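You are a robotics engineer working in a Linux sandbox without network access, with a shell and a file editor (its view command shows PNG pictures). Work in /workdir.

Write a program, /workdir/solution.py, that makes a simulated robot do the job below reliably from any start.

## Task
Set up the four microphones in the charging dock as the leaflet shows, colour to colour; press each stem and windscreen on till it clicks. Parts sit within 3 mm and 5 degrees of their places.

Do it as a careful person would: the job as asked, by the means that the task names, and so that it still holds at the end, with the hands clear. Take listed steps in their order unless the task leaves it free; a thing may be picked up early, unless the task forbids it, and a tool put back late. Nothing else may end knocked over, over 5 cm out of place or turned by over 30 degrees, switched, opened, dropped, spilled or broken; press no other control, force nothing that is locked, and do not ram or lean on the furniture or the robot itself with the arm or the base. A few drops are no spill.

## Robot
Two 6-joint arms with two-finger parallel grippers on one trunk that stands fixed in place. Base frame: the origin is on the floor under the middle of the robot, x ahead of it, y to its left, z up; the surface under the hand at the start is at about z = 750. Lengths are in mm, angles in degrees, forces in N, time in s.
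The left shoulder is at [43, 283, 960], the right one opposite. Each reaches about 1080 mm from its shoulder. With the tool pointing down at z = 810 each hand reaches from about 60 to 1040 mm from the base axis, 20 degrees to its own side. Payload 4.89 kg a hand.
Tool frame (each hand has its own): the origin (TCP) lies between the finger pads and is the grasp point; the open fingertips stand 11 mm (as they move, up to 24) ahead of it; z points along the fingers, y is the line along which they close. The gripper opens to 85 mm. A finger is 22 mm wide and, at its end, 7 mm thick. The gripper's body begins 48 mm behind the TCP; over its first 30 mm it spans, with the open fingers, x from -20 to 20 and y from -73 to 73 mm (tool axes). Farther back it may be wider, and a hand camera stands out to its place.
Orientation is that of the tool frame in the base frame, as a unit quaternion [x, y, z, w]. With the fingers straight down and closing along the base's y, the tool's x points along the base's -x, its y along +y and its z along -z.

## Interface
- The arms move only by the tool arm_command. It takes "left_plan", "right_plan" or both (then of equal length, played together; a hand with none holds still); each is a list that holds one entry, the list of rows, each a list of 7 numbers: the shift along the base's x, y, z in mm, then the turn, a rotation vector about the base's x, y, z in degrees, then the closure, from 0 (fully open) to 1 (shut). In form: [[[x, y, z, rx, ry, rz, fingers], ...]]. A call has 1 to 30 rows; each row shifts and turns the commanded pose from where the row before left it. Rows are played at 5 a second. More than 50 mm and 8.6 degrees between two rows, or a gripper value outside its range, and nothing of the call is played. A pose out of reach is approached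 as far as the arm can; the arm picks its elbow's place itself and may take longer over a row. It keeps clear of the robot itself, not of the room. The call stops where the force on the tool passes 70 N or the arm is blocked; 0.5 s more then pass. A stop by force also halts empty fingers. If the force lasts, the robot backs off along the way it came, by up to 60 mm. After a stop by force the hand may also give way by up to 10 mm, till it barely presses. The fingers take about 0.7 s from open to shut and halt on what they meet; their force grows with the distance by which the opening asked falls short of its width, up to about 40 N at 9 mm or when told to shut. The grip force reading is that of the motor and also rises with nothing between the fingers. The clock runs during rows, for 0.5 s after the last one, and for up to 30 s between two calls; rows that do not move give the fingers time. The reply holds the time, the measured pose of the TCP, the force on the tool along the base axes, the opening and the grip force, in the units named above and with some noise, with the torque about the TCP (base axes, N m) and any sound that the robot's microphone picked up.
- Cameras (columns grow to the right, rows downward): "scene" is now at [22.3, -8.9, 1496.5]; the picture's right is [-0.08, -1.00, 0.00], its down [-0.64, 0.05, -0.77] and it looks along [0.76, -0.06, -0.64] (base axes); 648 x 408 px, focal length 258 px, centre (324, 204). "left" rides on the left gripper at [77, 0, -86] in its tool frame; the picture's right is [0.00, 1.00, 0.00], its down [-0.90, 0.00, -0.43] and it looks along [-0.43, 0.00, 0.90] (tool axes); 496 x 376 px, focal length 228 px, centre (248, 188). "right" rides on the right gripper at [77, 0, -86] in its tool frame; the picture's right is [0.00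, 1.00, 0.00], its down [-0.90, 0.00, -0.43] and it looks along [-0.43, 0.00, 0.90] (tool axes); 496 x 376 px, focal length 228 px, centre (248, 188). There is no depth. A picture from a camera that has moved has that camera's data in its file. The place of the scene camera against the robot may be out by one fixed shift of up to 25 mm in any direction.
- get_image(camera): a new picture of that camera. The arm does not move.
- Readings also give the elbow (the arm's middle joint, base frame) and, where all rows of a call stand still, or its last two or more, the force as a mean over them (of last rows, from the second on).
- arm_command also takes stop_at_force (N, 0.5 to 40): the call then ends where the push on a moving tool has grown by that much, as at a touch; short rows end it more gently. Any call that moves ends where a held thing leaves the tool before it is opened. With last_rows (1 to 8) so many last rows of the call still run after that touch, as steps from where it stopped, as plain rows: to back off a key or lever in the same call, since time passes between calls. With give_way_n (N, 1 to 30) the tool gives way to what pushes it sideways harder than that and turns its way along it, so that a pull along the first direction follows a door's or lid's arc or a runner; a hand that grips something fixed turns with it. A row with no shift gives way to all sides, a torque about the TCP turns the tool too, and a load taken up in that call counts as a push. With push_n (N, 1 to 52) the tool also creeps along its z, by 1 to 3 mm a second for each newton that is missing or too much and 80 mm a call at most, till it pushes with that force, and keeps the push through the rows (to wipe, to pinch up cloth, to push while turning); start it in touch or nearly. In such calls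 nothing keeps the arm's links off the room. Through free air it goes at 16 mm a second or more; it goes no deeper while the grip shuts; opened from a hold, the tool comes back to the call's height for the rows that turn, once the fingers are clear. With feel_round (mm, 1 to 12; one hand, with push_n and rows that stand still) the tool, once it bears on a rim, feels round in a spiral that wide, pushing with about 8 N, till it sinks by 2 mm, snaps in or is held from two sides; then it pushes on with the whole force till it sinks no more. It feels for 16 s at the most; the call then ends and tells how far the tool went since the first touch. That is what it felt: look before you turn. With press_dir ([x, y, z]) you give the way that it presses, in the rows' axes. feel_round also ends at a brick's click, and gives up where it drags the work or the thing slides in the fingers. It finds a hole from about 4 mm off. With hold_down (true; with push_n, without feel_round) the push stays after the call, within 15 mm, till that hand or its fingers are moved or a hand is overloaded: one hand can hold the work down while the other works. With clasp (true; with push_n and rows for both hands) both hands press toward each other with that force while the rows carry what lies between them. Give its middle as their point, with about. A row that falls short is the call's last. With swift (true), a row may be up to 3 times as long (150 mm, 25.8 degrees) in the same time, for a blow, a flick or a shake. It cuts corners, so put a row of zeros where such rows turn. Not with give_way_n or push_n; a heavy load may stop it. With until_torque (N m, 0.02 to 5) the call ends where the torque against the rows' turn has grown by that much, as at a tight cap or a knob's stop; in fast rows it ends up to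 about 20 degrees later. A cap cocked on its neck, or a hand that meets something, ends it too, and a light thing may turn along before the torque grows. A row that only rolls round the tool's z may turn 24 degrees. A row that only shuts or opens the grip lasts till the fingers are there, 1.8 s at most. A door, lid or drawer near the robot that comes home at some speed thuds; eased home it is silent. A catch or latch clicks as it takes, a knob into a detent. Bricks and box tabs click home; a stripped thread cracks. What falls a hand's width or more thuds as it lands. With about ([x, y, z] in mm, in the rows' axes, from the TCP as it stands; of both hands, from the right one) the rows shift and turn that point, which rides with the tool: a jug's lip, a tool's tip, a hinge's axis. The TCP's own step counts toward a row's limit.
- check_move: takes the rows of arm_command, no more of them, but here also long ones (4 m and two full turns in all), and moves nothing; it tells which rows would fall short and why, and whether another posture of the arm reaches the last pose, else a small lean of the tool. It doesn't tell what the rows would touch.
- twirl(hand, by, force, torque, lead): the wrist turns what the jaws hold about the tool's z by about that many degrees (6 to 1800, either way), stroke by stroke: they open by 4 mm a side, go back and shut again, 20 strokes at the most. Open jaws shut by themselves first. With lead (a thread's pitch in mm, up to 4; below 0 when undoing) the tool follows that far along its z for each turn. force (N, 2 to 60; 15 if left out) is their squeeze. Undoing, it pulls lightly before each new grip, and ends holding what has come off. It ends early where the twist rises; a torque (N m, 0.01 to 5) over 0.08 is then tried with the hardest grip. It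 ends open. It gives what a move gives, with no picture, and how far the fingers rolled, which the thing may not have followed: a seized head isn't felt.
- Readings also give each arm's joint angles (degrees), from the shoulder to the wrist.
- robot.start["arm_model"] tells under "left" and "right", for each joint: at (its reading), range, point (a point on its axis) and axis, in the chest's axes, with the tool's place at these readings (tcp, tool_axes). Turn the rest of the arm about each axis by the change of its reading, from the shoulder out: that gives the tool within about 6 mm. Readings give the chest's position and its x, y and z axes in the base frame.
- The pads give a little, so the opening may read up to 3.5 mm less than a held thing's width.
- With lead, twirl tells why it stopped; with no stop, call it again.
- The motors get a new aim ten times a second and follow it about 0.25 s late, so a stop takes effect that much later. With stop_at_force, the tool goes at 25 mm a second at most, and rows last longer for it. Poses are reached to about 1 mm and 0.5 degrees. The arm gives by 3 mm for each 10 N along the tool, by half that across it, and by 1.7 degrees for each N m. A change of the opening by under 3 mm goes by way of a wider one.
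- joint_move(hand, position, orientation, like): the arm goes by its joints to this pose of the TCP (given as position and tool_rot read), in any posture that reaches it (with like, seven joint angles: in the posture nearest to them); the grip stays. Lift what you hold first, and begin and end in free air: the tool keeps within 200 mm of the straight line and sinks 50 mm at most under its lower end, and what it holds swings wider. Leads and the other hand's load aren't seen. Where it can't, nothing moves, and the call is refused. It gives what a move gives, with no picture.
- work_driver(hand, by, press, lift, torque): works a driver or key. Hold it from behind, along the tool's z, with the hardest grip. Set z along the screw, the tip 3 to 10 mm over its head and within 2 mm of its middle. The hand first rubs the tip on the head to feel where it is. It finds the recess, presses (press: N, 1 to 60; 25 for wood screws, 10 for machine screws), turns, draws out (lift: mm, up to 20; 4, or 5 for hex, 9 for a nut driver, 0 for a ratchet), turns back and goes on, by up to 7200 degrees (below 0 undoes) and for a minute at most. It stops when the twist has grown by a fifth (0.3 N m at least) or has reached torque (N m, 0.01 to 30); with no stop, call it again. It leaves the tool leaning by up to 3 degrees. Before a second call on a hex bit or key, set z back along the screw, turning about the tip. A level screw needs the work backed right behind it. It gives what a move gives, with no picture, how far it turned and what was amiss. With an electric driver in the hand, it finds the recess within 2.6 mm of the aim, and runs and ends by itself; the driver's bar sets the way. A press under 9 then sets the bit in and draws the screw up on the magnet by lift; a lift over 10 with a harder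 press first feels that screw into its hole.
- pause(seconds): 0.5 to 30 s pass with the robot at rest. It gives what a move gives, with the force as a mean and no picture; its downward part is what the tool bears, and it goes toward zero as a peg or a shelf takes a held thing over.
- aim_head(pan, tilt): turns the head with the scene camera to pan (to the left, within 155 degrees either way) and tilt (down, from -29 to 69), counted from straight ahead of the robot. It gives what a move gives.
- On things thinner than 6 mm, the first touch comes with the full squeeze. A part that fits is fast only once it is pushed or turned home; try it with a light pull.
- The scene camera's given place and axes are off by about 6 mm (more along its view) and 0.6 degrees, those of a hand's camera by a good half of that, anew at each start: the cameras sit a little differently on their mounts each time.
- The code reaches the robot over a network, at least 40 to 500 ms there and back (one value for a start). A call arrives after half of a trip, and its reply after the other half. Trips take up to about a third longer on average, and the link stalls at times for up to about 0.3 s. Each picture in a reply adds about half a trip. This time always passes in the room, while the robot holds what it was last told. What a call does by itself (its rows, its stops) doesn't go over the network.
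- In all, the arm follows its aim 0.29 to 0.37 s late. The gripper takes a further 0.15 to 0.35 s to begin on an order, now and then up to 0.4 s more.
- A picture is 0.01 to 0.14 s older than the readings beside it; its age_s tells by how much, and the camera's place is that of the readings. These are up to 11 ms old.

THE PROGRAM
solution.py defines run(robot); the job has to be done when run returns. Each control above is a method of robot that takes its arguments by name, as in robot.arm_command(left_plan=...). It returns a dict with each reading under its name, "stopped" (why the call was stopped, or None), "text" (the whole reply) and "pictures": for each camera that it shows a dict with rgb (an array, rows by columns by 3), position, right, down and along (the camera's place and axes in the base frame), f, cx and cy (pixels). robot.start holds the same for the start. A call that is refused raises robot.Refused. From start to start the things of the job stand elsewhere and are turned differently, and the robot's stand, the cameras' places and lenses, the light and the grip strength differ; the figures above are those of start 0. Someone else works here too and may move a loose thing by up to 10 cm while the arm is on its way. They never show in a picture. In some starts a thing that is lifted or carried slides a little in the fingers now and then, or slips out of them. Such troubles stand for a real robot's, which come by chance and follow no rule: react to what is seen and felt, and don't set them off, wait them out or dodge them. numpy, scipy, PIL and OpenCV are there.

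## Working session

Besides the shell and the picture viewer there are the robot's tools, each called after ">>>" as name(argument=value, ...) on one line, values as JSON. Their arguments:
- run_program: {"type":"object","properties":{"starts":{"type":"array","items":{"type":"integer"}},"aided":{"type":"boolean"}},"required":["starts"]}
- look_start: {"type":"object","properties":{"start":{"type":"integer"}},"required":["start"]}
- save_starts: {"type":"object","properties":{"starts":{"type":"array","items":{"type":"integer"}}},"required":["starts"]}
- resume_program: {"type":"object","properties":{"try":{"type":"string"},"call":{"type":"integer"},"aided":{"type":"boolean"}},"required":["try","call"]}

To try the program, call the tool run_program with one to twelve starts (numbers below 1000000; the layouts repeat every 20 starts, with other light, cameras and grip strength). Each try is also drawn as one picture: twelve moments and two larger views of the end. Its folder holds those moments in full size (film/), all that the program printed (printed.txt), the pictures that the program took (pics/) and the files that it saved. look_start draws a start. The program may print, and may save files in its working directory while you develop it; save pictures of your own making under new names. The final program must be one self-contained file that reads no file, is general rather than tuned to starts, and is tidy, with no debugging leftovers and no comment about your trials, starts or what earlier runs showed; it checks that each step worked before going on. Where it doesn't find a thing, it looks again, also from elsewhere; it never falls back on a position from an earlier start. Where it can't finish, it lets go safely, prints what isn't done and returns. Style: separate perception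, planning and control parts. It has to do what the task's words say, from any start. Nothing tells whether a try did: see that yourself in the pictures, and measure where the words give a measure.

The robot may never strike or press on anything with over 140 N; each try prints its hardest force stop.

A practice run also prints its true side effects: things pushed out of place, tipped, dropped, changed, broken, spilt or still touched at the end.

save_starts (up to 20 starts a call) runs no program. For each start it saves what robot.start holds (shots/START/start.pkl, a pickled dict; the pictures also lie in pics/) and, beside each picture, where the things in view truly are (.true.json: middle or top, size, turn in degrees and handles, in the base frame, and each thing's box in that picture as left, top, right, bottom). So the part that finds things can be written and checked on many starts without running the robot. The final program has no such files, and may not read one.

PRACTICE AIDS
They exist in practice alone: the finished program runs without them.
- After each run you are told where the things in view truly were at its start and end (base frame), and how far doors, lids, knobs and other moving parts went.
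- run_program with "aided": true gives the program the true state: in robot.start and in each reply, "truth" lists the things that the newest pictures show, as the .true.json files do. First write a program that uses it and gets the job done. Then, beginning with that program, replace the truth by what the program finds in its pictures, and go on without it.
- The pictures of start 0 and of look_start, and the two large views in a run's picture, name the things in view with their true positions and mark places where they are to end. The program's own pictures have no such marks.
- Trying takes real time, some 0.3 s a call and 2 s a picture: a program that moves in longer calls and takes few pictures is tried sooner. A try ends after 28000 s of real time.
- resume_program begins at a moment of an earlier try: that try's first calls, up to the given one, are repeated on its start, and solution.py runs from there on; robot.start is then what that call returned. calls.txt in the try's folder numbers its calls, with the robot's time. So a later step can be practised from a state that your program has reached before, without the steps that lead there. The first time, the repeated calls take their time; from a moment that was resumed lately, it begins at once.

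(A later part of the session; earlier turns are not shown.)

```bash
cd /workdir; cat src/3_planning.py
```

```text
# ============================================================== planning
#
# The arm and what it holds are covered with balls, the room with rounded
# boxes.  A pose will do if the arm reaches it and the balls stay clear.

UPPER_ARM, FOREARM, WRIST_LINK, WRIST_TO_TCP = 425.0, 392.0, 100.0, 242.0
WRIST_OFFSET, UPPER_ARM_OFFSET, FOREARM_OFFSET = 134.0, 138.0, 7.0
REACH_RESERVE = 10.0
ROLL_LIMIT = 172.0
NEAREST = 245.0         # how near to the trunk a hand may come
ROW_SHIFT, ROW_TURN = 40.0, 7.5
WIDE_GAP = 40.0         # wider gaps are not told apart
SAG = 18.0              # room that is kept under a load, which may slide in the fingers


class Arm:
    """The kinematics of one arm, elbow up."""

    def __init__(self, hand, start):
        self.side = 1.0 if hand == "left" else -1.0
        self.foot = np.add(start["arm_model"][hand]["point"][0], start["chest position"])

    def solve(self, tools):
        """For each tool pose: the room left to the limits of the reach, and balls (middles, radii) on the links."""
        forward = tools[:, :3, 2]
        wrist = tools[:, :3, 3] - WRIST_TO_TCP * forward
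        flat = wrist[:, :2] - self.foot[:2]
        span = np.maximum(np.linalg.norm(flat, axis=1), WRIST_OFFSET + 1)
        heading = np.arctan2(flat[:, 1], flat[:, 0]) + self.side * np.arcsin(WRIST_OFFSET / span)
        ahead = np.column_stack([np.cos(heading), np.sin(heading), np.zeros(len(tools))])
        leftward = np.cross(UP, ahead)
        inward = -self.side * leftward
        link = np.cross(forward, leftward)
        bent = (np.linalg.norm(link, axis=1) > 0.4) & (forward[:, 2] < -0.2)
        link = unit(link)
        knuckle = wrist - WRIST_LINK * link
        out, up = ((knuckle - self.foot) * ahead).sum(1), knuckle[:, 2] - self.foot[2]
        chord = np.hypot(out, up)
        cosine = (chord ** 2 + UPPER_ARM ** 2 - FOREARM ** 2) / (2 * chord * UPPER_ARM)
        rise = np.arctan2(up, out) + np.arccos(cosine.clip(-1, 1))
        elbow = self.foot + UPPER_ARM * (np.cos(rise)[:, None] * ahead + np.sin(rise)[:, None] * UP)
        roll = np.degrees(np.arccos((-(tools[:, :3, 0] * link).sum(1)).clip(-1, 1)))
        limits = [UPPER_ARM + FOREARM - chord, 3 * (ROLL_LIMIT - roll), out - NEAREST,
                  wrist[:, 0] - NEAREST, tools[:, 0, 3] - NEAREST]
        spare = np.where(bent, np.min(limits, axis=0), -np.inf)
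        forearm_end = knuckle + (FOREARM_OFFSET - WRIST_OFFSET) * inward
        links = [(self.foot + UPPER_ARM_OFFSET * inward, elbow + UPPER_ARM_OFFSET * inward, 50, 12),
                 (elbow + UPPER_ARM_OFFSET * inward, elbow, 62, 4),
                 (elbow + FOREARM_OFFSET * inward, forearm_end, 48, 12),
                 (forearm_end - 35 * inward, knuckle, 56, 6),
                 (knuckle - 45 * link, wrist, 54, 5),
                 (wrist - 35 * forward, wrist + 120 * forward, 50, 9)]
        middles = np.concatenate([np.linspace(a, b, count, axis=1) for a, b, _, count in links], axis=1)
        return spare, middles, np.concatenate([np.full(count, radius) for _, _, radius, count in links])

    def coordinates(self, tool):
        """Position, yaw, pitch and roll of a tool pose; the yaw is cut where the wrist's range ends."""
        angles = Rotation.from_matrix((tool @ FINGERS_DOWN)[:3, :3]).as_euler("ZYX", degrees=True)
        flat = tool[:2, 3] - self.foot[:2]
        heading = np.degrees(np.arctan2(flat[1], flat[0])) + 9 * self.side
        angles[0] = (angles[0] - heading + 180) % 360 + heading - 180
        return np.concatenate([tool[:3, 3], angles])


def tools_at(coordinates):
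    turns = Rotation.from_euler("ZYX", coordinates[:, 3:], degrees=True).as_matrix()
    return poses_of(coordinates[:, :3], turns) @ FINGERS_DOWN


def balls_along(points, radius):
    return np.column_stack([points, np.full(len(points), radius)])


def gripper_balls(opening):
    """Rows of x, y, z, radius in the tool frame."""
    half, tip = opening / 2, fingertip(opening)
    balls = [(82, 0, -97, 23), (52, 0, -100, 14), (0, 0, -70, 24), *balls_along(disc(0, 0, -92, 39, 12), 13)]
    for side in (-1, 1):
        balls += [(x, side * (half + y), tip - 1, 1) for x in (-10, 10) for y in (1, 6)]
        balls += [(x, side * (half + 3.5), tip - back, 3.5) for x in (-7.5, 0, 7.5) for back in (3.5, 10)]
        balls += [(x, side * (half + 5.5), tip - 19, 6) for x in (-5, 5)]
        balls += [(x, side * (half + 7.5), tip - 30, 8) for x in (-4, 4)]
        balls += [(0, side * (half + 13), tip - 46, 15), (0, side * (28 + 0.7 * half), -52, 18),
                  (0, side * 26, -70, 24), (0, side * (46 + 0.25 * half), -72, 19)]
    return np.array(balls, float)


PART_BALLS = {
    "base": balls_along(box(np.linspace(-36, 36, 5), (-17, 0, 17), (8, 26)), 9),
    "battery": balls_along(box([0], (-12, 0, 12), (6, 20, 34)), 7.5),
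    "stem": balls_along(box([0], [0], np.linspace(7, 170, 14)), 8),
    "windscreen": balls_along(box([0], [0], (13, 27)), 14.5)}

# Middle, half sizes and rounding of a box round each part.
PART_BOXES = {"base": ((0, 0, 17), (44, 25, 17), 0), "battery": ((0, 0, 20), (7, 18, 20), 0),
              "stem": ((0, 0, 88.5), (0, 0, 81), 7.5), "windscreen": ((0, 0, 20), (1, 1, 7), 13)}


def obstacle(pose, middle, half, rounding=0.0):
    return pose @ pose_of(middle), np.array(half, float), rounding


def obstacle_of(part):
    return obstacle(part.pose, *PART_BOXES[part.kind])


def box_gaps(boxes, middles, radii):
    """For each ball the gap to the nearest of the boxes, up to WIDE_GAP."""
    gaps = np.full(len(middles), WIDE_GAP)
    lowest = middles[:, 2] - radii - WIDE_GAP
    for pose, half, rounding in boxes:
        near = np.flatnonzero(lowest < pose[2, 3] + np.abs(pose[2, :3]) @ half + rounding)
        over = np.abs((middles[near] - pose[:3, 3]) @ pose[:3, :3]) - half
        outside = np.sqrt((over.clip(0) ** 2).sum(1)) + over.max(1, initial=-np.inf).clip(None, 0)
        gaps[near] = np.minimum(gaps[near], outside - rounding - radii[near])
    return gaps


def part_gap(boxes, part):
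    balls = PART_BALLS[part.kind]
    return box_gaps(boxes, apply(part.pose, balls[:, :3]), balls[:, 3]).min()


class Checker:
    """Tells how clear of the obstacles one arm is, with a given opening and load."""

    def __init__(self, arm, obstacles, opening, load=None, reserve=REACH_RESERVE):
        self.arm, self.obstacles, self.reserve = arm, obstacles, reserve
        self.balls = gripper_balls(opening)
        self.sags = np.zeros(len(self.balls))
        if load is not None:
            kind, in_hand = load
            carried = balls_along(apply(in_hand, PART_BALLS[kind][:, :3]), PART_BALLS[kind][0, 3])
            self.balls = np.vstack([self.balls, carried, carried])
            self.sags = np.concatenate([self.sags, np.repeat([0, SAG], len(carried))])

    def gaps(self, tools):
        """The least gap at each tool pose; -inf where it is out of reach."""
        tools = np.asarray(tools)
        spare, links, radii = self.arm.solve(tools)
        reached = spare >= self.reserve
        result = np.full(len(tools), -np.inf)
        if reached.any():
            on_tool = apply_all(tools[reached], self.balls[:, :3]) - np.outer(self.sags, UP)
            middles = np.concatenate([links[reached], on_tool], axis=1)
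            radii = np.tile(np.concatenate([radii, self.balls[:, 3]]), len(middles))
            gaps = box_gaps(self.obstacles, middles.reshape(-1, 3), radii)
            result[reached] = gaps.reshape(len(middles), -1).min(1)
        return result


def travel(a, b):
    """The length of a move between two sets of coordinates, with turns counted in."""
    return max(np.linalg.norm(b[:3] - a[:3]), ROW_SHIFT / ROW_TURN * np.linalg.norm(b[3:] - a[3:]))


def detours(start, goal, start_axis, goal_axis):
    """Ways between two sets of coordinates, each as the list of its corners."""
    def moved(corner, shift):
        return corner + np.concatenate([shift, np.zeros(3)])

    ways = [[start, goal]]
    for level in max(start[2], goal[2]) + np.array([0, 30, 70, 120, 180]):
        rise, over, fall = (moved(corner, (level - corner[2]) * UP)
                            for corner in (start, (start + goal) / 2, goal))
        ways.append([start, rise, fall, goal])
        for shift in itertools.product((-260, -170, -100, -50, 0, 60), (-130, -60, 0, 60, 130), [0]):
            ways += [[start, rise, moved(over, shift), fall, goal], [start, moved(over, shift), goal]]
        for back in (50, 100, 180):
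            leave, enter = moved(rise, (-back, 0, 0)), moved(fall, (-back, 0, 0))
            ways += [[start, rise, leave, enter, fall, goal], [start, leave, enter, goal],
                     [start, rise, enter, goal], [start, leave, fall, goal]]
    for out, back in itertools.product((0, 60, 130), (0, 60, 130)):
        leave, enter = moved(start, -out * start_axis), moved(goal, -back * goal_axis)
        ways.append([start, leave, enter, goal])
        for shift in itertools.product((-220, -110, 0), [0], (50, 120)):
            ways.append([start, leave, moved((leave + enter) / 2, shift), enter, goal])
    return [[start] + [b for a, b in zip(way, way[1:]) if travel(a, b) > 0.01] for way in ways]


def route(checker, start, goal):
    """The tool poses, one for each row, of a short, low and roomy way; None if there is no clear one."""
    at_start, at_goal = checker.gaps([start, goal])
    if at_goal < 0:
        return None
    ends = [checker.arm.coordinates(pose) for pose in (start, goal)]
    if travel(*ends) < 1:
        return [goal]
    legs = {}

    def leg(a, b):
        key = (*a.round(1), *b.round(1))
        if key not in legs:
            points = np.linspace(a, b, int(travel(a, b) / 8) + 2)
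            gaps = checker.gaps(tools_at(points))
            needed = np.full(len(points), 3.0)
            for end, gap in zip(ends, (at_start, at_goal)):
                needed = np.minimum(needed, gap - 1 + 0.05 * np.linalg.norm(points - end, axis=1))
            if not np.isfinite(at_start):           # the start itself may lie at the end of the reach
                needed = np.where(np.linalg.norm(points - ends[0], axis=1) < 30, -np.inf, 3.0)
            toll = (14 / gaps.clip(3)) ** 3 + (points[:, 2] - max(start[2, 3], goal[2, 3])).clip(0) / 100
            cost = travel(a, b) * (1 + toll.mean()) + 25 if (gaps >= needed).all() else np.inf
            legs[key] = cost, points, gaps
        return legs[key]

    def length(corners):
        return sum(travel(a, b) + 25 for a, b in zip(corners, corners[1:]))

    best, least = None, np.inf
    for way in sorted(detours(*ends, start[:3, 2], goal[:3, 2]), key=length):
        cost = length(way)
        for a, b in zip(way, way[1:]):
            if cost < least:
                cost += leg(a, b)[0] - length([a, b])
        if cost < least:
            best, least = way, cost
    return best and schedule([leg(a, b)[1:] for a, b in zip(best, best[1:])])


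def schedule(legs):
    """Rows along the legs (points, gaps): slow at corners and where there is little room."""
    points = np.vstack([legs[0][0][:1]] + [leg_points[1:] for leg_points, _ in legs])
    speeds = [8.0]
    for _, gaps in legs:
        speeds += [*np.clip(1.5 * gaps[1:-1], 6, ROW_SHIFT), 8.0]
    tools = tools_at(points)
    turns = Rotation.from_matrix(tools[1:, :3, :3] @ tools[:-1, :3, :3].transpose(0, 2, 1)).magnitude()
    steps = np.maximum(np.linalg.norm(np.diff(points[:, :3], axis=0), axis=1),
                       ROW_SHIFT / ROW_TURN * np.degrees(turns))
    along = np.concatenate([[0], np.cumsum(steps)])
    speeds = np.sqrt((np.square(speeds) + 30 * np.abs(along[:, None] - along)).min(1))
    times = np.concatenate([[0], np.cumsum(2 * steps / (speeds[1:] + speeds[:-1]))])
    ticks = np.linspace(0, times[-1], int(times[-1]) + 2)[1:]
    return list(tools_at(np.column_stack([np.interp(ticks, times, column) for column in points.T])))


CARRIERS = {"battery": "base", "stem": "base", "windscreen": "stem"}
# The trays, as ranges of x, y and z about the row of bases or of stems that stands on each.
TRAY_BOXES = {"base": [((-150, 150), (-54, 54), (0, 20))],
              "stem": [((-145, 145), (-15, 109), (0, 20)),          # the plate,
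                       ((-145, 145), (-17, 17), (20, 36)),          # the rail for the stems,
                       ((-145, 145), (65, 109), (20, 28)),          # the block for the batteries,
                       *[((x - 5, x + 5), (36, 46), (20, 34)) for x in TRAY_PLACES]]}   # the pegs


class Scene:
    """What is known of the table: the dock, the parts, and what stands round them."""

    def __init__(self):
        self.dock, self.colours = None, ()
        self.leaflet = None     # the middle of its lower edge; z runs up its face
        self.parts, self.trays = [], []
        self.surveyed = False
        self.failed_grips = []  # tool poses of the grips that came to nothing

    @property
    def table(self):
        return TABLE_Z if self.dock is None else self.dock.pose[2, 3] - DOCK_HEIGHT

    @property
    def solids(self):
        """The things that may hide a part."""
        return self.parts + self.trays

    def altered(self, without, added=()):
        """The scene as it would be with some parts gone and others added."""
        scene = copy(self)
        scene.parts = [part for part in self.parts if part not in without] + list(added)
        return scene

    def part(self, kind, colour):
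        return next((part for part in self.parts if (part.kind, part.colour) == (kind, colour)), None)

    def done(self, kind, colour):
        part = self.part(kind, colour)
        return part is not None and part.done

    def loose(self, kind, colour):
        """The parts that would do for a seat, the nearest to the robot first; batteries have no colour."""
        parts = [part for part in self.parts if part.kind == kind and part.colour in (colour, None) and not part.done]
        return sorted(parts, key=lambda part: part.pose[0, 3])

    def missing(self):
        """Kind and colour of the parts whose place is not known."""
        wanted = [(kind, colour) for kind in ("base", "stem", "windscreen") for colour in COLOURS
                  if self.part(kind, colour) is None]
        return wanted + [("battery", None)] * (len(COLOURS) - sum(part.kind == "battery" for part in self.parts))

    def undone(self):
        return [f"{colour} {kind}" for kind in KINDS for colour in COLOURS if not self.done(kind, colour)]

    def due(self, kind, colour):
        """Whether a seat is there and still empty."""
        return not self.done(kind, colour) and (kind == "base" or self.done(CARRIERS[kind], colour))

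    def carrier(self, kind, colour):
        """The thing that a part goes in or on."""
        return self.dock if kind == "base" else self.part(CARRIERS[kind], colour)

    def seat(self, kind, colour):
        """The pose in which a part belongs, on what is already there."""
        offset = {"base": (0, bay_offset(self.colours.index(colour)), -BAY_DEPTH),
< truncated lines 305-347 >
...ps + [self.table, self.table + TRAY_HEIGHT + 2 * (part.kind == "stem")])

    def may_lean(self, part):
        """Whether there is anything but the table next to a part."""
        return not self.surveyed or part_gap(self.furnishings(without=[part])[1:], part) < 8

    def place_trays(self):
        """Work out the trays from the rows of parts that stand on them."""
        for kind, boxes in TRAY_BOXES.items():
            feet = [part.pose[:2, 3] for part in self.parts if part.kind == kind and tilt_of(part.pose) < 12
                    and abs(part.pose[2, 3] - self.table - TRAY_HEIGHT) < 6]
            row = row_of(feet)
            if row is not None:
                tray = pose_of([*row[0], self.table], row[1])
                others = [part.pose[:3, 3] for part in self.parts if part.kind == "windscreen"]
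                if others and np.median(apply(inverse(tray), others)[:, 1]) < 0:
                    tray = tray @ pose_of(yaw=180)
                self.trays.append(Thing("tray", None, tray, [Piece(box(*ranges), None) for ranges in boxes]))

    def furnishings(self, without=()):
        """Boxes round the table and what is known to be on it."""
        boxes = [obstacle(pose_of(self.table * UP), (1300, 0, -50), (950, 1200, 50))]
        if self.dock is not None:
            boxes += [obstacle(self.dock.pose, (-5.5, 0, -11), (62, 148, 11)),
                      obstacle(self.leaflet, (0, 0, 150), (0, 220, 152), 8)]
        boxes += [obstacle(tray.pose, piece.middle, np.ptp(piece.corners, axis=0) / 2)
                  for tray in self.trays for piece in tray.pieces]
        return boxes + [obstacle_of(part) for part in self.parts if part not in without]

    def obstacles(self, without=()):
        """Boxes that the arms keep clear of; before the survey, all the space in which parts may stand."""
        ground = pose_of(self.table * UP)
        boxes = [obstacle(ground, (260, 0, 0), (50, 1000, 185), 15)]         # the backs of chairs
        if not self.surveyed:
            boxes.append(obstacle(ground, (900, 0, 0), (330, 1000, 205)))
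        return boxes + self.furnishings(without)


def row_of(spots):
    """Middle and yaw of the row of four places on which most of the spots lie, or None."""
    best, most = None, 1.5
    for a, b in itertools.combinations(sorted(spots, key=tuple), 2):
        along = unit(b - a)
        for place in TRAY_PLACES:
            middle = a - place * along
            row = middle + np.outer(TRAY_PLACES, along)
            misses = np.linalg.norm(row[:, None] - np.array(spots), axis=2).min(1)
            merit = (1 - (misses / 8) ** 2).clip(0).sum()
            if merit > most:
                best, most = (middle, np.degrees(np.arctan2(along[1], along[0]))), merit
    return best


@dataclass(frozen=True)
class Hold:
    """One way to pinch a part."""
    height: float       # on the part's axis, where the pads bear
    beyond: tuple       # how far the fingertips may reach past that, the best first
    width: float
    opening: float      # of the fingers on their way to the part and back
    turns: tuple = ((0, 0),)    # yaw and roll that bring the part's y onto the line of the grip
    cost: float = 0.0
    twist: float = 0.0  # by how much the fingers come down askew, and turn the part as they shut


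@dataclass(frozen=True)
class Handling:
    """How one kind of part is held and put in."""
    holds: tuple        # for putting it in
    lifts: tuple        # for taking it out of an awkward place
    rests: tuple        # pitch and roll at which it may be put down, the handiest first
    spins: tuple        # turns about its axis that leave it the same
    depth: float        # how far it goes into its seat
    clicks: bool = False
    steepest: int = 75  # the greatest lean of the fingers against its axis that still holds it well


ANY_SPIN = tuple(range(-180, 180, 15))
BOTH_WAYS, FLATWISE, ENDWISE = ((0, 0), (180, 0)), ((90, 0),), ((0, 90), (0, -90))
HANDLING = {
    "base": Handling(
        holds=(Hold(25, (9, 5), 50, 62, BOTH_WAYS),),
        lifts=(Hold(22, (9, 4, -2), 50, 58, BOTH_WAYS),),
        rests=((0, 0),), spins=(0,), depth=BAY_DEPTH),
    "battery": Handling(
        holds=(Hold(34, (5.5, 2, -2.5), 36, 45), Hold(34, (5.5, 2), 14, 25, FLATWISE, 0.8),
               Hold(27, (0, -2.5), 36, 45, cost=1.0)),
        lifts=(Hold(20, (4, -1, -10), 36, 44), Hold(20, (0, -10), 14, 22, FLATWISE),
               Hold(20, (4, -1, -10), 40, 48, ENDWISE, 0.5)),
        rests=((0, 0), (90, 0), (0, 90), (180, 0)), spins=(0, 180), depth=SLOT_DEPTH),
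    "stem": Handling(
        holds=(Hold(165, (10, 6), 11.2, 30), Hold(105, (8, 1, -1), 7.4, 28, cost=1.0),
               Hold(70, (8, 1, -1), 7.4, 28, cost=1.5), Hold(158, (1, -1), 11.2, 30, cost=3.0)),
        lifts=(Hold(100, (5, 2), 7.4, 22), Hold(70, (5, 2), 7.4, 22), Hold(122, (5, 2), 7.4, 22, cost=0.5),
               Hold(30, (4,), 15.4, 26, cost=1.0), Hold(165, (4,), 11.2, 22, cost=1.0)),
        rests=((90, 0),), spins=ANY_SPIN, depth=PLUG_LENGTH, clicks=True, steepest=60),
    "windscreen": Handling(
        holds=(Hold(19, (11, 7, 4), 28, 40),),
        lifts=(Hold(18, (8, 3), 28, 35), Hold(8, (2,), 28, 35, cost=0.7), Hold(27, (2,), 28, 35, cost=0.7),
               Hold(20, (7, 2), 40, 47, ENDWISE, 1.0)),
        rests=((0, 0), (90, 0), (180, 0)), spins=ANY_SPIN, depth=STEM_LENGTH - COLLAR_TOP, clicks=True)}
APPROACH = 42.0         # over the grip, while the part is looked at
LIFT = 52.0             # how far a part is raised before it is carried
HOVER = 26.0            # over the rim of the seat, while the last picture is taken


@dataclass
class Grip:
    hold: Hold
    pose: np.ndarray    # of the tool, in the frame of the part
    cost: float
    short: float = 0.0  # how far over its seat the part is let go, to slide home


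def grips_for(holds, leans):
    """Each hold at each of its depths and turns, and at each lean."""
    for hold, lean in itertools.product(holds, leans):
        for (rank, beyond), (yaw, roll) in itertools.product(enumerate(hold.beyond), hold.turns):
            line = pose_of((0, 0, hold.height), yaw, roll=roll)
            pose = line @ tool_pose((0, 0, 0), 0, lean) @ pose_of((0, 0, beyond - fingertip(hold.width)))
            yield lean, Grip(hold, pose, hold.cost + 0.7 * rank)


def seating_grips(kind):
    """The grips with which a kind of part can be put in, the most natural first."""
    grips = []
    for lean, grip in grips_for(HANDLING[kind].holds, range(-60, HANDLING[kind].steepest + 1, 5)):
        if kind == "battery":
            tips = apply(grip.pose, box((-11, 11), [0], [fingertip(grip.hold.width)]))
            grip.short = max(0.0, SLOT_DEPTH + 2 - tips[:, 2].min())
        grip.cost += 0.08 * abs(lean) + 0.02 * max(0, -lean) + 0.15 * grip.short
        grips.append(grip)
    return sorted(grips, key=lambda grip: grip.cost)


def lifting_grips(kind, askew=0, lean_step=15):
    """The grips with which a kind of part can be picked up, however it lies."""
    holds = [replace(hold, opening=hold.opening + 0.55 * askew, twist=twist)
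             for hold in HANDLING[kind].lifts for twist in {askew, -askew}]
    return sorted((grip for _, grip in grips_for(holds, range(-180, 180, lean_step))), key=lambda grip: grip.cost)


def gripped(part, hold):
    """The pose of a part once the fingers have shut on it."""
    about = pose_of(apply(part.pose, hold.height * UP))
    return about @ pose_of(yaw=hold.twist) @ inverse(about) @ part.pose


@dataclass
class Transfer:
    """How one hand takes a part to a goal."""
    hand: str
    grip: Grip
    pick: np.ndarray    # the tool's pose in the frame of the part
    spin: np.ndarray    # the part's pose in the frame of the goal
    merit: float


BEST_EASE = 4.5


def ease(checker, tools, height):
    """How well the arm gets down to each tool pose from this height; -inf if not at all."""
    gaps = checker.gaps(tools)
    merits = np.full(len(tools), -np.inf)
    free = np.flatnonzero(gaps >= 0.5)
    if len(free):
        column = np.concatenate([raised(tools[free], z) for z in np.linspace(0, height, 6)[1:]])
        above = checker.gaps(column).reshape(-1, len(free))
        least = np.minimum(gaps[free], above.min(0))
        spare = checker.arm.solve(column)[0].reshape(-1, len(free)).min(0)
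        turned = np.abs([checker.arm.coordinates(tool)[3] for tool in tools[free]])
        merit = (0.8 * least.clip(0, 2.5) + 0.1 * least.clip(0, 5) + 0.05 * above[-1].clip(0, 20)
                 + 0.04 * spare.clip(0, 25) - 0.004 * turned - 2 * (1 + tools[free, 2, 2]))
        merits[free] = np.where(least >= 0.5, merit, -np.inf)
    return merits


def spins_of(part):
    return np.array([pose_of(yaw=spin) for spin in HANDLING[part.kind].spins])


def picks_of(scene, arms, part, grips):
    """Hand, grip, tool pose in the frame of the part and merit of each grip that can be taken."""
    others = scene.obstacles(without=[part])
    least_room = min(part_gap(others, part), 0) - 1
    for grip, (hand, arm) in itertools.product(grips, arms.items()):
        held = part.at(gripped(part, grip.hold))
        if grip.hold.twist and part_gap(others, held) < least_room:
            continue
        poses = spins_of(part) @ grip.pose
        tools = held.pose @ poses
        merits = ease(Checker(arm, others + [obstacle_of(part)], grip.hold.opening), tools, LIFT)
        if np.isfinite(merits.max()):
            merits[Checker(arm, others, grip.hold.width).gaps(tools) < 0.5] = -np.inf
            for failed in scene.failed_grips:
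                merits -= [3 * (distance(tool, failed) < 12 and angle_between(tool, failed) < 12) for tool in tools]
        if np.isfinite(merits.max()):
            yield hand, grip, poses[merits.argmax()], merits.max()


def plan_transfer(scene, arms, part, picks, goal, depth=0.0):
    """The best way to bring a part down at the goal after one of the picks (the cheapest first), or None."""
    others = scene.obstacles(without=[part])
    best = None
    for hand, grip, pick, pick_merit in picks:
        if best is not None and 2 * BEST_EASE - grip.cost <= best.merit:
            break
        short = min(grip.short, depth)
        tools = raised(goal @ spins_of(part) @ pick, short)
        merits = ease(Checker(arms[hand], others + [obstacle_of(part.at(raised(goal, short)))], grip.hold.opening),
                      tools, max(APPROACH, depth + HOVER - short))
        merit = pick_merit + merits.max() - grip.cost
        if np.isfinite(merit) and (best is None or merit > best.merit + 0.02):
            loaded = Checker(arms[hand], others, grip.hold.width, (part.kind, inverse(pick)))
            over = raised(tools[merits.argmax()], depth + HOVER - short if depth else LIFT)
            if route(loaded, raised(gripped(part, grip.hold) @ pick, LIFT), over):
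                best = Transfer(hand, grip, pick, spins_of(part)[merits.argmax()], merit)
    return best


def plan_install(scene, arms, part, seat):
    picks = picks_of(scene, arms, part, seating_grips(part.kind))
    return plan_transfer(scene, arms, part, picks, seat, HANDLING[part.kind].depth)


def resting_places(scene, part, pitch, roll):
    """Poses at one attitude on the open table in front of the dock, at the nearest two places."""
    boxes, balls = scene.furnishings(without=[part])[1:], PART_BALLS[part.kind]
    spots = box(scene.dock.pose[0, 3] - np.array([200, 270]), (0, 90, -90, 180, -180), [0])
    places = []
    for spot, yaw in itertools.product(spots, (0, 90, -90, 180)):
        pose = pose_of(spot, yaw, pitch, roll) @ pose_of(-HEIGHTS[part.kind] / 2 * UP)
        pose = raised(pose, scene.table - lowest_point(part.at(pose)))
        if box_gaps(boxes, apply(pose, balls[:, :3]), balls[:, 3] + 20).min() >= WIDE_GAP:
            places.append(pose)
    return places[:8]


def plan_relay(scene, arms, part, seat=None):
    """A place on the table for a part, from which it can better go to a seat, and the way there; or None."""
    for askew, lean_step in ((0, 15), (0, 5), (15, 5), (30, 5)):
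        picks = list(picks_of(scene, arms, part, lifting_grips(part.kind, askew, lean_step)))
        for pitch, roll in HANDLING[part.kind].rests if picks else ():
            for goal in resting_places(scene, part, pitch, roll):
                transfer = plan_transfer(scene, arms, part, picks, goal)
                if transfer is None:
                    continue
                moved = part.at(goal)
                if seat is None or pitch == 180 or plan_install(scene.altered([part], [moved]), arms, moved, seat):
                    return goal @ transfer.spin, transfer
    return None


def in_the_way(scene, arms, part):
    """The fewest loose neighbours, two at most, that have to go before a part can be picked up."""
    def apart(other):
        return np.linalg.norm((other.middle - part.middle)[:2])

    near = sorted((other for other in scene.parts if not other.done and 0 < apart(other) < 110), key=apart)
    for size in range(3):
        for group in itertools.combinations(near[:4], size):
            if any(picks_of(scene.altered(group), arms, part, lifting_grips(part.kind))):
                return group
    return ()


def plan_step(scene, arms, parts, seat):
    """The next step toward filling a seat with one of the parts, or None.

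    It is the part to move, its place on the table (None if it goes straight
    to the seat) and the transfer.
    """
    for part in parts:
        if transfer := plan_install(scene, arms, part, seat):
            return part, None, transfer
    for part in parts:
        if relay := plan_relay(scene, arms, part, seat):
            return part, *relay
    for neighbour in in_the_way(scene, arms, parts[0]):
        if relay := plan_relay(scene, arms, neighbour):
            return neighbour, *relay
    return None


def plan_release(scene, arm, part, in_hand, opening):
    """A place on the table where the part in hand can be put down as it is held, or None."""
    checker = Checker(arm, scene.obstacles(without=[part]), opening)
    for pitch, roll in HANDLING[part.kind].rests:
        for place in resting_places(scene, part, pitch, roll):
            poses = place @ spins_of(part)
            merits = ease(checker, poses @ inverse(in_hand), LIFT)
            if np.isfinite(merits.max()):
                return poses[merits.argmax()]
    return None


def viewpoint(checker, camera, target, yaw, lean, ranges):
    """A tool pose that shows the target just above the fingers, or None."""
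    sight = unit(np.array([0.0, -0.15, 1.0]))
    tools = []
    for extra, reach in itertools.product((0, 10, 20, 30), ranges):
        tool = tool_pose((0, 0, 0), yaw, lean + extra)
        tools.append(shifted(tool, target - apply(tool @ camera.mount, reach * sight)))
    return next((tool for tool, gap in zip(tools, checker.gaps(tools)) if gap > 15), None)
```

```bash
cd /workdir; sed -n 300,350p src/3_planning.py; cat src/4_control.py
```

```text
        return self.dock if kind == "base" else self.part(CARRIERS[kind], colour)

    def seat(self, kind, colour):
        """The pose in which a part belongs, on what is already there."""
        offset = {"base": (0, bay_offset(self.colours.index(colour)), -BAY_DEPTH),
                  "battery": (SLOT_X, 0, BASE_HEIGHT - SLOT_DEPTH),
                  "stem": (SOCKET_X, 0, BASE_HEIGHT - PLUG_LENGTH), "windscreen": (0, 0, COLLAR_TOP)}[kind]
        return self.carrier(kind, colour).pose @ pose_of(offset)

    def off_seat(self, part, colour):
        """How far a part is from its seat: sideways, upward and in angle."""
        seat = self.seat(part.kind, colour)
        shift = part.middle - part.at(seat).middle
        turned = tilt_of(inverse(seat) @ part.pose) if part.kind in ROUND else min(
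            angle_between(seat @ pose_of(yaw=spin), part.pose) for spin in HANDLING[part.kind].spins)
        return np.linalg.norm(shift[:2]), shift[2], turned

    def seated(self, part, colour):
        sideways, upward, turned = self.off_seat(part, colour)
        return sideways < 3 and abs(upward) < 4 and turned < 5

    def record(self, part, colour):
        """Note that a part is home; only a base has play in its seat."""
        seat = self.seat(part.kind, colour)
        part.pose = raised(part.pose, seat[2, 3] - part.pose[2, 3]) if part.kind == "base" else seat
        part.colour, part.done = colour, True

    def move_dock(self, pose):
        motion = pose @ inverse(self.dock.pose)
        for thing in [self.dock] + [part for part in self.parts if part.done]:
            thing.pose = motion @ thing.pose

    def on_table(self, points):
        """Whether a part may be at these points: near the dock and not a picture on the leaflet."""
        sheet = apply(inverse(self.leaflet), points)
        printed = (sheet[..., 0] > -12) & (np.abs(sheet[..., 1]) < 245)
        return ~printed & (np.linalg.norm(points[..., :2] - self.dock.pose[:2, 3], axis=-1) < 620)

    def room(self, points):
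        """How far each point is from the table and the known things."""
        return box_gaps(self.furnishings(), points, np.zeros(len(points)))

    def levels(self, part):
        """The heights of the level surfaces on which a part may rest where it is."""
        tops = [pose[2, 3] + half[2] for pose, half, rounding in self.furnishings(without=[part])
                if rounding == 0 and tilt_of(pose) < 3
                and (np.abs(apply(inverse(pose), part.middle)[:2]) < half[:2] + 15).all()]
        return np.array(tops + [self.table, self.table + TRAY_HEIGHT + 2 * (part.kind == "stem")])

    def may_lean(self, part):
        """Whether there is anything but the table next to a part."""


# =============================================================== control

ROWS_PER_CALL = 30
FULL_OPENING = 85.0
STILL = np.zeros(6)
TOUCH = 8.0             # the force that ends a move close to things


class Trouble(Exception):
    """A step did not work."""


def rows_through(tools):
    return [[*(b - a)[:3, 3], *Rotation.from_matrix(b[:3, :3] @ a[:3, :3].T).as_rotvec(degrees=True)]
            for a, b in zip(tools, tools[1:])]


class Hand:
    """One arm with its gripper and camera."""

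    def __init__(self, robot, name):
        self.robot, self.name = robot, name
        self.arm = Arm(name, robot.start)
        self.aim = FULL_OPENING     # the opening that the next rows ask for
        self.load = None            # the part between the fingers
        self.in_hand = None         # its pose in the tool frame
        self.clicked = False
        self.read(robot.start)
        self.camera = Camera(robot.start["pictures"][name], self.pose)

    def read(self, reply):
        self.pose = pose_of(reply[f"{self.name}_position"])
        self.pose[:3, :3] = Rotation.from_quat(reply[f"{self.name}_tool_rot"]).as_matrix()
        self.opening = reply[f"{self.name}_grip_width"]
        self.stopped = reply.get("stopped")
        self.clicked |= "snap" in str(reply.get("heard"))
        if self.load is not None:
            self.load.pose = self.pose @ self.in_hand
            if self.opening < 3 or "left the tool" in (self.stopped or ""):
                self.load = None
                raise Trouble("it slipped out of the fingers")

    def play(self, rows, **options):
        """Play rows of shift and turn; False if they were cut short."""
        rows = [[*map(float, row), 1 - self.aim / FULL_OPENING] for row in rows]
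        for first in range(0, len(rows), ROWS_PER_CALL):
            plan = {f"{self.name}_plan": [rows[first:first + ROWS_PER_CALL]]}
            try:
                self.read(self.robot.arm_command(**plan, **options))
            except self.robot.Refused as refusal:
                raise Trouble(f"a move was refused: {refusal}") from refusal
            if self.stopped:
                return False
        return True

    def follow(self, tools, rest=2, slack=8):
        """Go through the tool poses, one in each row, and make sure of the last."""
        rows = rows_through([self.pose, *tools]) + [STILL] * rest
        if not self.play(rows) or distance(self.pose, tools[-1]) > slack:
            raise Trouble(f"the {self.name} hand was held up ({self.stopped or 'it fell short'})")

    def glide(self, goal, force, step=5, rest=1):
        """A slow move in a straight line that ends at a touch; False if it did."""
        count = int(max(distance(self.pose, goal) / step, angle_between(self.pose, goal) / 2)) + 1
        tools = tools_at(np.linspace(*map(self.arm.coordinates, (self.pose, goal)), count + 1))
        return self.play(rows_through(tools) + [STILL] * rest, stop_at_force=force)

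    def lower(self, depth, force, step=3):
        self.glide(raised(self.pose, -depth), force, step, rest=2)

    def rise(self, height):
        """Go straight up, the first part slowly; after a push, some of the way only unbends the arm."""
        heights = np.cumsum([7, 7, 7] + [15] * int(height / 15)).clip(0, max(height, 1))
        self.follow([raised(self.pose, z) for z in np.unique(heights)], rest=1, slack=18)

    def settle_at(self, goal, point=(0, 0, 0)):
        """Glide to a pose, exactly for one point of the tool frame; the joints stick, so it takes tries."""
        free = self.glide(goal, TOUCH)
        for _ in range(3):
            error = apply(goal, point) - apply(self.pose, point)
            if not free or (np.linalg.norm(error[:2]) < 0.5 and abs(error[2]) < 1.5):
                break
            free = self.glide(shifted(self.pose, 0.8 * error), TOUCH)
        return free

    def move_fingers(self, opening):
        if opening != self.aim:
            self.aim = opening
            self.play([STILL] * 3)

    def release(self, opening):
        self.load = None
        self.move_fingers(opening)

    def look(self):
        picture = self.robot.get_image(camera=self.name)["pictures"][self.name]
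        view = View(picture, self.camera, self.opening)
        self.pose = view.tool
        return view
```

```bash
cd /workdir; cat src/5_job.py; cat dev/debug.py
```

```text
# =================================================================== job

# A look is the yaw (toward the hand's own side) and the lean of the tool.
# The dock is looked for at these distances ahead, each with its look, and by these hands so far to the left.
DOCK_LOOKS = ((750, (0, 0)), (850, (-25, 15)), (620, (25, 0)))
DOCK_SIDES = (("right", -80), ("right", -260), ("left", 100), ("left", -80))
CALIBRATION_LOOKS = ((0, 0), (-80, 20), (60, -10), (0, 35), (-30, -15))
SWEEP_LOOKS = (((-75, 10), (-25, 0), (10, 35), (70, 10)),       # at one place: the first time,
               ((-95, 15), (-45, 30), (15, -10), (50, 15)),     # the second,
               ((-60, -10), (-10, 15), (40, 35), (90, 10)))     # and the third
RANGES = (320, 350, 380, 420, 470)      # of the camera from what it looks at, the best first
# Places at which to look for parts, in the frame of the dock: first the two trays.
SITES = ((0, 240), (0, -240), (40, 0), (-220, 0), (-200, 280), (-200, -280), (170, 370), (170, -370),
         (-30, 470), (-30, -470))
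RELEASE = 11.0                          # how much the fingers open to let a part go
PUSHES = (6, 13, 22)                    # the forces with which a part is pushed home, in turn
NUDGES = (0, 0, 2.5, -2.5, 5, -5)       # how far off its aim it is offered, in turn
PASSES = 3                              # how often the leaflet is gone through while something is left
ROUNDS, ATTEMPTS = 3, 4                 # how often each seat has its turn in a pass, and the steps in a turn


class Job:
    def __init__(self, robot):
        self.hands = {name: Hand(robot, name) for name in HANDS}
        self.arms = {name: hand.arm for name, hand in self.hands.items()}
        self.scene = Scene()
        self.swept = []         # the places that have been looked at
        self.unswept = []       # those at which a missing part is still to be looked for
        self.pressed = set()    # kind and colour of the parts that have clicked
        self.origin = None      # where the part in hand was picked up

    # ---------------------------------------------------------- getting about

    def checker(self, hand, opening=None):
        """For the hand as it is; it may use up some of the reach that the plans keep in reserve."""
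        obstacles = self.scene.obstacles(without=[hand.load])
        load = hand.load and (hand.load.kind, hand.in_hand)
        return Checker(hand.arm, obstacles, opening or hand.opening, load, REACH_RESERVE / 2)

    def go(self, hand, goal):
        way = route(self.checker(hand), hand.pose, goal)
        if way is None:
            raise Trouble(f"there is no clear way for the {hand.name} hand")
        hand.follow(way)

    def carry(self, hand, pose):
        self.go(hand, pose @ inverse(hand.in_hand))

    def park(self, hand):
        goal = tool_pose((480, hand.arm.side * 480, self.scene.table + 340))
        if distance(hand.pose, goal) > 20:
            self.go(hand, goal)

    def use(self, name):
        """One hand works at a time; the other waits at its side."""
        for hand in self.hands.values():
            if hand.name != name:
                self.park(hand)
        return self.hands[name]

    # ---------------------------------------------------------------- looking

    def look_at(self, hand, target, looks):
        """Pictures of a place from those of the directions that the hand can get to."""
        views = []
        for yaw, lean in looks:
            tool = viewpoint(self.checker(hand, FULL_OPENING), hand.camera, target, yaw * hand.arm.side, lean, RANGES)
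            way = None if tool is None else route(self.checker(hand), hand.pose, tool)
            if way is not None:
                with suppress(Trouble):
                    hand.follow(way)
                    hand.move_fingers(FULL_OPENING)
                    views.append(hand.look())
        return views

    def locate_dock(self):
        scene = self.scene
        for (x, look), (name, y) in itertools.product(DOCK_LOOKS, DOCK_SIDES):
            for view in self.look_at(self.use(name), np.array([x, y, TABLE_Z]), [look]):
                found = find_dock(view)
                if found:
                    scene.dock, scene.colours = found
                    scene.leaflet = find_leaflet([view], scene.dock)
                    return
        raise Trouble("the dock was not found")

    def calibrate(self, hand):
        """Find the true mount of a hand's camera, and with it the dock; return the pictures."""
        dock, views = self.scene.dock, []
        for aside in (40, 0):
            views += self.look_at(hand, apply(dock.pose, (-30, aside * hand.arm.side, 0)), CALIBRATION_LOOKS)
            if len(views) >= 4:
                result = fit(dock, views, (), (30, 30, 15, 0.05, 0.05, 10), (12, *WIDE), calibrate=True)
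                if result.good():
                    dock.pose = result.pose
                    return views
        raise Trouble(f"the {hand.name} camera could not be calibrated on the dock")

    def sweep(self, target):
        """Look at a place from several sides, other ones than the last time, and bring the scene up to date."""
        scene = self.scene
        target = np.array([*target[:2], scene.table + 30])
        repeats = sum(np.linalg.norm(target - earlier) < 100 for earlier in self.swept)
        self.swept.append(target)
        hand = self.use("left" if target[1] > 0 else "right")
        views = self.look_at(hand, target, SWEEP_LOOKS[repeats % len(SWEEP_LOOKS)])
        if len(views) >= 2:
            review(scene, views, target)
            discover(scene, views, target)
            for kind, colour in itertools.product(KINDS, COLOURS):
                if scene.due(kind, colour) and (not HANDLING[kind].clicks or (kind, colour) in self.pressed):
                    for part in scene.loose(kind, colour):
                        if scene.seated(part, colour):
                            scene.record(part, colour)

    def sites(self):
        return [apply(self.scene.dock.pose, (*site, 0)) for site in SITES]

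    def survey(self):
        scene = self.scene
        self.locate_dock()
        views = self.calibrate(self.use("right")) + self.calibrate(self.use("left"))
        scene.leaflet = find_leaflet(views, scene.dock)
        for site in self.sites()[:2] * 2 + self.sites()[2:]:
            if scene.missing():
                self.sweep(site)
        scene.place_trays()
        scene.surveyed = True

    # --------------------------------------------------------------- handling

    def grip(self, hand, part, transfer):
        """Look at a part from close by, and shut the fingers on it."""
        hold = transfer.grip.hold
        hand.move_fingers(hold.opening)
        self.go(hand, raised(gripped(part, hold) @ transfer.pick, APPROACH))
        result = find_again(part, hand.look(), self.scene)
        if not result.good(0.55):
            raise Trouble("it is no longer where it was")
        part.pose = result.pose
        goal = gripped(part, hold) @ transfer.pick
        self.scene.failed_grips.append(goal)        # till it has worked
        if self.checker(hand).gaps([goal])[0] < -1.5:
            raise Trouble("it has shifted, and there is no room for the fingers")
        if hand.settle_at(raised(goal, 22)):
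            hand.lower(hand.pose[2, 3] - goal[2, 3], TOUCH, step=5)
        in_hand = inverse(hand.pose) @ gripped(part, hold)
        if distance(hand.pose, goal) <= 4:
            hand.move_fingers(0)
        if hand.aim > 0 or not -4.5 < hand.opening - hold.width < 4.5 + 0.2 * abs(hold.twist):
            hand.move_fingers(max(hold.opening, hand.opening + 6 * (hand.aim == 0)))
            raise Trouble("the fingers did not get hold of it")
        self.scene.failed_grips.pop()
        hand.load, hand.in_hand, self.origin = part, in_hand, part.pose

    def hover(self, hand, pose):
        """Bring the part in hand to a pose, see how it sits in the fingers, and return that picture."""
        part = hand.load
        for _ in range(3):
            self.carry(hand, pose)
            view = hand.look()
            expected = view.tool @ hand.in_hand
            result = find_held(part.at(expected), view, self.scene.solids)
            if result is None:
                raise Trouble("it cannot be made out between the fingers")
            part.pose, hand.in_hand = result.pose, inverse(view.tool) @ result.pose
            if distance(result.pose, expected) < 4 and angle_between(result.pose, expected) < 2.5:
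                break
        return view

    def offer(self, hand, pose, nudge):
        """Hold the part at a pose, nudged along the line in which the camera judges worst."""
        tool = pose @ inverse(hand.in_hand)
        along = unit(np.cross(tool[:3, 1], UP))
        return hand.settle_at(shifted(tool, nudge * along), hand.in_hand[:3, 3])

    def line_up(self, hand, colour, spin, nudge):
        """Hold the part just over its seat, judged by a picture that shows them both."""
        scene, kind = self.scene, hand.load.kind
        depth, carrier = HANDLING[kind].depth, scene.carrier(kind, colour)
        view = self.hover(hand, raised(scene.seat(kind, colour) @ spin, depth + HOVER))
        result = fit(carrier, [view], scene.parts, (2, 2, 0.2, 0.1, 0.1, 2 if carrier.kind == "base" else 0.1))
        if result.count > 70:       # a part that is held from the side may hide it
            if not result.good(0.45):
                raise Trouble(f"the {carrier} is no longer where it was")
            carrier.pose = result.pose
        return self.offer(hand, raised(scene.seat(kind, colour) @ spin, depth + 3), nudge)

    def push_home(self, hand, colour, short):
        """Lower the part into its seat, and press it till it clicks if it is made to; True if it is in."""
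        part = hand.load
        how, level = HANDLING[part.kind], self.scene.seat(part.kind, colour)[2, 3]
        hand.clicked = False
        for force in PUSHES:
            hand.lower(part.pose[2, 3] - level - (short or -2 - 0.4 * force), force, step=3 if force < 10 else 2)
            gap = part.pose[2, 3] - level - short
            if hand.clicked or (gap < 3.5 and (not how.clicks or force == PUSHES[-1])):
                self.pressed.add((part.kind, colour))
                return True
            if force > PUSHES[0] and gap + short > how.depth - 5:
                break       # it bears on the rim
        return False

    def let_go(self, hand):
        hand.release(hand.opening + RELEASE)
        hand.rise(APPROACH)

    def set_down(self, hand, pose):
        """Stand the part in hand at a pose on the table or on its tray."""
        part = hand.load
        for nudge in NUDGES:
            self.hover(hand, raised(pose, LIFT))
            if self.offer(hand, raised(pose, 20), nudge):
                hand.lower(20 + 5, force=5)
            if part.pose[2, 3] - pose[2, 3] < 6:
                self.let_go(hand)
                part.pose = pose
                return
            hand.rise(pose[2, 3] + LIFT - part.pose[2, 3])
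        raise Trouble("it could not be put down where it should stand")

    def install(self, part, colour, transfer):
        scene, how = self.scene, HANDLING[part.kind]
        hand = self.use(transfer.hand)
        sideways, upward, turned = scene.off_seat(part, colour)
        stuck_in = how.clicks and sideways < 4 and upward < how.depth - 5 and turned < 8
        self.grip(hand, part, transfer)
        if not (stuck_in and self.push_home(hand, colour, 0)):
            hand.rise(LIFT)
            for nudge in NUDGES:
                if self.line_up(hand, colour, transfer.spin, nudge):
                    if self.push_home(hand, colour, transfer.grip.short):
                        break
                hand.rise(scene.seat(part.kind, colour)[2, 3] + how.depth + HOVER - part.pose[2, 3])
            else:
                scene.failed_grips.append(self.origin @ transfer.pick)
                raise Trouble("it would not go in")
        self.let_go(hand)
        part.pose = scene.seat(part.kind, colour) @ transfer.spin
        result = fit(part, [hand.look()], scene.parts, STEADY)
        if not (result.good(0.55) and distance(result.pose, part.pose) < 5):
            raise Trouble("it does not seem to sit right")
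        part.pose = result.pose
        scene.record(part, colour)

    def relay(self, part, goal, transfer):
        """Stand a part on the table, to take it anew from there."""
        hand = self.use(transfer.hand)
        self.grip(hand, part, transfer)
        hand.rise(LIFT)
        self.set_down(hand, goal)
        self.sweep(part.middle)

    def free(self, hand):
        """Put what a hand holds back where it stood, or else on the open table; get clear of the things."""
        if hand.load is not None and tilt_of(self.origin) < 12:
            with suppress(Trouble):
                self.set_down(hand, self.origin)
        if hand.load is not None:
            place = plan_release(self.scene, hand.arm, hand.load, hand.in_hand, hand.opening + RELEASE)
            with suppress(Trouble):
                self.carry(hand, raised(self.origin if place is None else place, LIFT))
        if hand.load is not None:
            with suppress(Trouble):
                hand.lower(lowest_point(hand.load) - self.scene.table + 20, force=5, step=5)
            self.let_go(hand)
        if self.checker(hand).gaps([hand.pose])[0] < 8:
            hand.rise(APPROACH)

    def recover(self, part):
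        """After a step with a part has failed, find out how things stand."""
        for hand in self.hands.values():
            self.free(hand)
        self.scene.parts.remove(part)
        sites = sorted(self.sites(), key=lambda site: np.linalg.norm(site - part.middle))
        self.unswept = [*sites[:3], *disc(*part.middle, 80, 3), *sites[3:], *sites[:4] * 2]
        self.sweep(part.middle)
        self.sweep(self.scene.dock.pose[:3, 3])

    # ------------------------------------------------------------ the whole job

    def attempt(self, kind, colour):
        """Take one step toward filling a seat; it is trouble only if there is none to take."""
        scene = self.scene
        while self.unswept and scene.due(kind, colour) and not scene.loose(kind, colour):
            self.sweep(self.unswept.pop(0))
        if not scene.due(kind, colour):
            return
        parts = scene.loose(kind, colour)
        if not parts:
            raise Trouble("it was not found")
        step = plan_step(scene, self.arms, parts, scene.seat(kind, colour))
        if step is None:
            self.recover(parts[0])
            raise Trouble("there is no room to grip it")
        part, place, transfer = step
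        try:
            if place is None:
                self.install(part, colour, transfer)
            else:
                self.relay(part, place, transfer)
        except Trouble as trouble:
            print(f"{part}: {trouble}")
            self.recover(part)

    def assemble(self):
        """The leaflet's steps in their order; in each, the bays farthest from the stems come first."""
        self.unswept = self.sites()
        for kind in KINDS:
            for colour in self.scene.colours[::-1] * ROUNDS:
                try:
                    for _ in range(ATTEMPTS):
                        self.attempt(kind, colour)
                except Trouble as trouble:
                    print(f"{colour} {kind}: {trouble}")

    def finish(self):
        for hand in self.hands.values():
            try:
                self.free(hand)
                self.park(hand)
            except Trouble as trouble:
                print(trouble)
        undone = self.scene.undone()
        print("Not done: " + ", ".join(undone) if undone else "All four microphones are set up.")


def run(robot):
    job = Job(robot)
    try:
        job.survey()
        for _ in range(PASSES):
            job.assemble()
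            job.sweep(job.scene.dock.pose[:3, 3])
            if not job.scene.undone():
                break
    except Exception as error:      # whatever went wrong, the hands are still to let go and get clear
        print(f"Stopped: {error!r}")
    job.finish()


# ---- development wrapper ----
import pickle as _pk, time as _tm
_run, _fit, _View = run, fit, View
_N = {'pic': 0, 'fit': 0, 'truth': None, 'call': 0}
class _Spy:
    def __init__(s, r): s.r = r; s.start = r.start; s.Refused = r.Refused
    def __getattr__(s, name):
        f = getattr(s.r, name)
        def g(**kw):
            o = f(**kw); _N['call'] += 1
            if o.get('truth'): _N['truth'] = o['truth']
            if name == 'get_image':
                _N['pic'] += 1; o['pictures'][kw['camera']]['n'] = _N['call']
                return o
            h = 'left' if 'left_plan' in kw else 'right'
            h = kw.get('hand', h)
            rows = np.array(kw.get(h + '_plan', [[[0] * 7]])[0])
            extra = [l for l in o['text'].split('\n') if not l.startswith(('time', 'left_', 'right_', 'chest', 'head', 'left joints', 'right joints', 'stopped', 'heard'))]
            print(f"   [{_N['call']}] t{o.get('time')} {h[0]} {len(rows)}r d{rows[:, :3].sum(0).round(1)}", {k: v for k, v in kw.items() if 'plan' not in k} or '',
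                  'at', o.get(h + '_position'), 'F', o.get(h + '_force'), 'w', o.get(h + '_grip_width'), o.get(h + '_grasp_force'), ('STOP ' + o['stopped'].split('; the commanded')[0].replace('the force on the tool changed by as much as was asked', 'touch')) if o['stopped'] else '', extra or '',
                  ('HEARD', o['heard']) if o.get('heard') else '')
            return o
        return g
class View(_View):
    def __init__(s, picture, camera, opening):
        super().__init__(picture, camera, opening)
        s.n = picture.get('n', 0); s.raw = picture['rgb']
        _pk.dump(dict(picture=picture, stated=camera.stated, mount=camera.mount, opening=opening, truth=_N['truth']), open(f'v{s.n:03d}.pkl', 'wb'))
def _near(thing, pose):
    if not _N['truth'] or thing.kind == 'dock': return ''
    c = apply(pose, PART_BOXES[thing.kind][0])
    T = [t for t in _N['truth'] if thing.kind in t['name']]
    if not T: return ''
    t = min(T, key=lambda t: np.linalg.norm(c - t['centre']))
    return f"truth {t['centre']} yaw {t['yaw']} tilt {t['tilt']} err {(c - t['centre']).round(1)}"
def fit(thing, views, others=(), doubt=UPRIGHT, reaches=NARROW, frame=None, calibrate=False):
    kw = dict(doubt=doubt, reaches=reaches, frame=frame, calibrate=calibrate)
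    r = _fit(thing, views, others, **kw)
    if _N.get('quiet'): return r
    if (r.support > 0.45 or len(others)) and (len(views) < 2 or calibrate or (r.support < 0.7 and r.count > 150 and doubt is STEADY)):
        print(f"   fit {thing} v{[v.n for v in views]} s{r.support:.2f} n{r.count} at {r.pose[:3, 3].round(1)} yaw {yaw_of(r.pose):.1f} tilt {tilt_of(r.pose):.1f} moved {(r.pose - thing.pose)[:3, 3].round(1)}", _near(thing, r.pose), 'pred', _near(thing, thing.pose).split('err')[-1])
    if kw.get('calibrate'):
        d = inverse(views[0].camera.stated) @ views[0].camera.mount
        print('   mount', d[:3, 3].round(2), Rotation.from_matrix(d[:3, :3]).as_rotvec(degrees=True).round(2), 'in tool', views[0].camera.mount[:3, 3].round(2))
    if len(others) and len(views) < 2 or kw.get('calibrate'):
        _pk.dump(dict(kind=thing.kind, colour=thing.colour, start=thing.pose, pose=r.pose, views=[v.n for v in views], mount=views[0].camera.mount, kw=kw,
                  others=[(o.kind, o.colour, o.pose) for o in others if o.pieces is not thing.pieces and o.kind != 'tray']), open(f"f{views[-1].n:03d}_{thing.kind}_{thing.colour}{'_w' if reaches is WIDE else ''}.pkl", 'wb'))
    return r
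_search = search
def search(kind, colour, views, *a):
    _N['quiet'] = True; t = _tm.process_time()
    F = _search(kind, colour, views, *a); _N['quiet'] = False
    print(f"   search {kind} {colour} v{[v.n for v in views]} {_tm.process_time() - t:.1f}s:", [f"{p.pose[:3, 3].round(1)} y{yaw_of(p.pose):.0f} t{tilt_of(p.pose):.0f} {_near(p, p.pose)}" for p in F])
    return F
_held = find_held
def find_held(part, view, others):
    _N['quiet'] = True; r = _held(part, view, others); _N['quiet'] = False
    print(f"   fit held {part} v[{view.n}]", r and f"s{r.support:.2f} n{r.count} at {r.pose[:3, 3].round(1)} tilt {tilt_of(r.pose):.1f} moved {(r.pose - part.pose)[:3, 3].round(1)} {_near(part, r.pose)}", 'pred', _near(part, part.pose).split('err')[-1])
    _pk.dump(dict(kind=part.kind, colour=part.colour, start=part.pose, pose=r.pose if r else part.pose, views=[view.n], mount=view.camera.mount, kw=dict(frame=1),
                  others=[(o.kind, o.colour, o.pose) for o in others if o.pieces is not part.pieces and o.kind != 'tray']), open(f"f{view.n:03d}_{part.kind}_{part.colour}.pkl", 'wb'))
    return r
def _loud(name):
    f = getattr(Job, name)
    def g(s, *a):
        d = [f"{x.hand} h{x.grip.hold.height} w{x.grip.hold.width} lean {np.degrees(np.arcsin(-x.grip.pose[0, 2] if abs(x.grip.pose[0, 2]) > abs(x.grip.pose[1, 2]) else x.grip.pose[1, 2])):.0f} short {x.grip.short:.1f} tw{x.grip.hold.twist} m{x.merit:.1f}" if isinstance(x, Transfer) else x.name if isinstance(x, Hand) else (x[:3, 3] if x.ndim == 2 else x).round() if isinstance(x, np.ndarray) else str(x) for x in a]
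        print('==', name, *d)
        _pk.dump((s.scene.dock and s.scene.dock.pose, s.scene.colours, s.scene.leaflet, [(t.pose, [p.corners for p in t.pieces]) for t in s.scene.trays], [(p.kind, p.colour, p.pose, p.done) for p in s.scene.parts], {n: (h.camera.stated, h.camera.mount) for n, h in s.hands.items()}), open(f"s{_N['call']:03d}.pkl", 'wb'))
        return f(s, *a)
    setattr(Job, name, g)
for _n in ('install', 'relay', 'recover', 'sweep', 'set_down'): _loud(_n)
def _timed(f):
    def g(*a):
        t = _tm.process_time(); r = f(*a)
        if r is None or _tm.process_time() - t > 5: print('   plan', f.__name__, a[2], r is not None, round(_tm.process_time() - t, 1), 's')
        return r
    return g
plan_install, plan_relay = _timed(plan_install), _timed(plan_relay)
def run(robot):
    t = _tm.process_time()
    try:
        _run(_Spy(robot))
    finally:
        print('cpu', round(_tm.process_time() - t, 1)); print("-" * 1)
import traceback as _tb
def _traced(name):
    f = getattr(Job, name)
    def g(s, *a):
        try: return f(s, *a)
        except Trouble: raise
        except Exception: print(_tb.format_exc()); raise
    setattr(Job, name, g)
for _n in ('survey', 'assemble', 'finish'): _traced(_n)
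```

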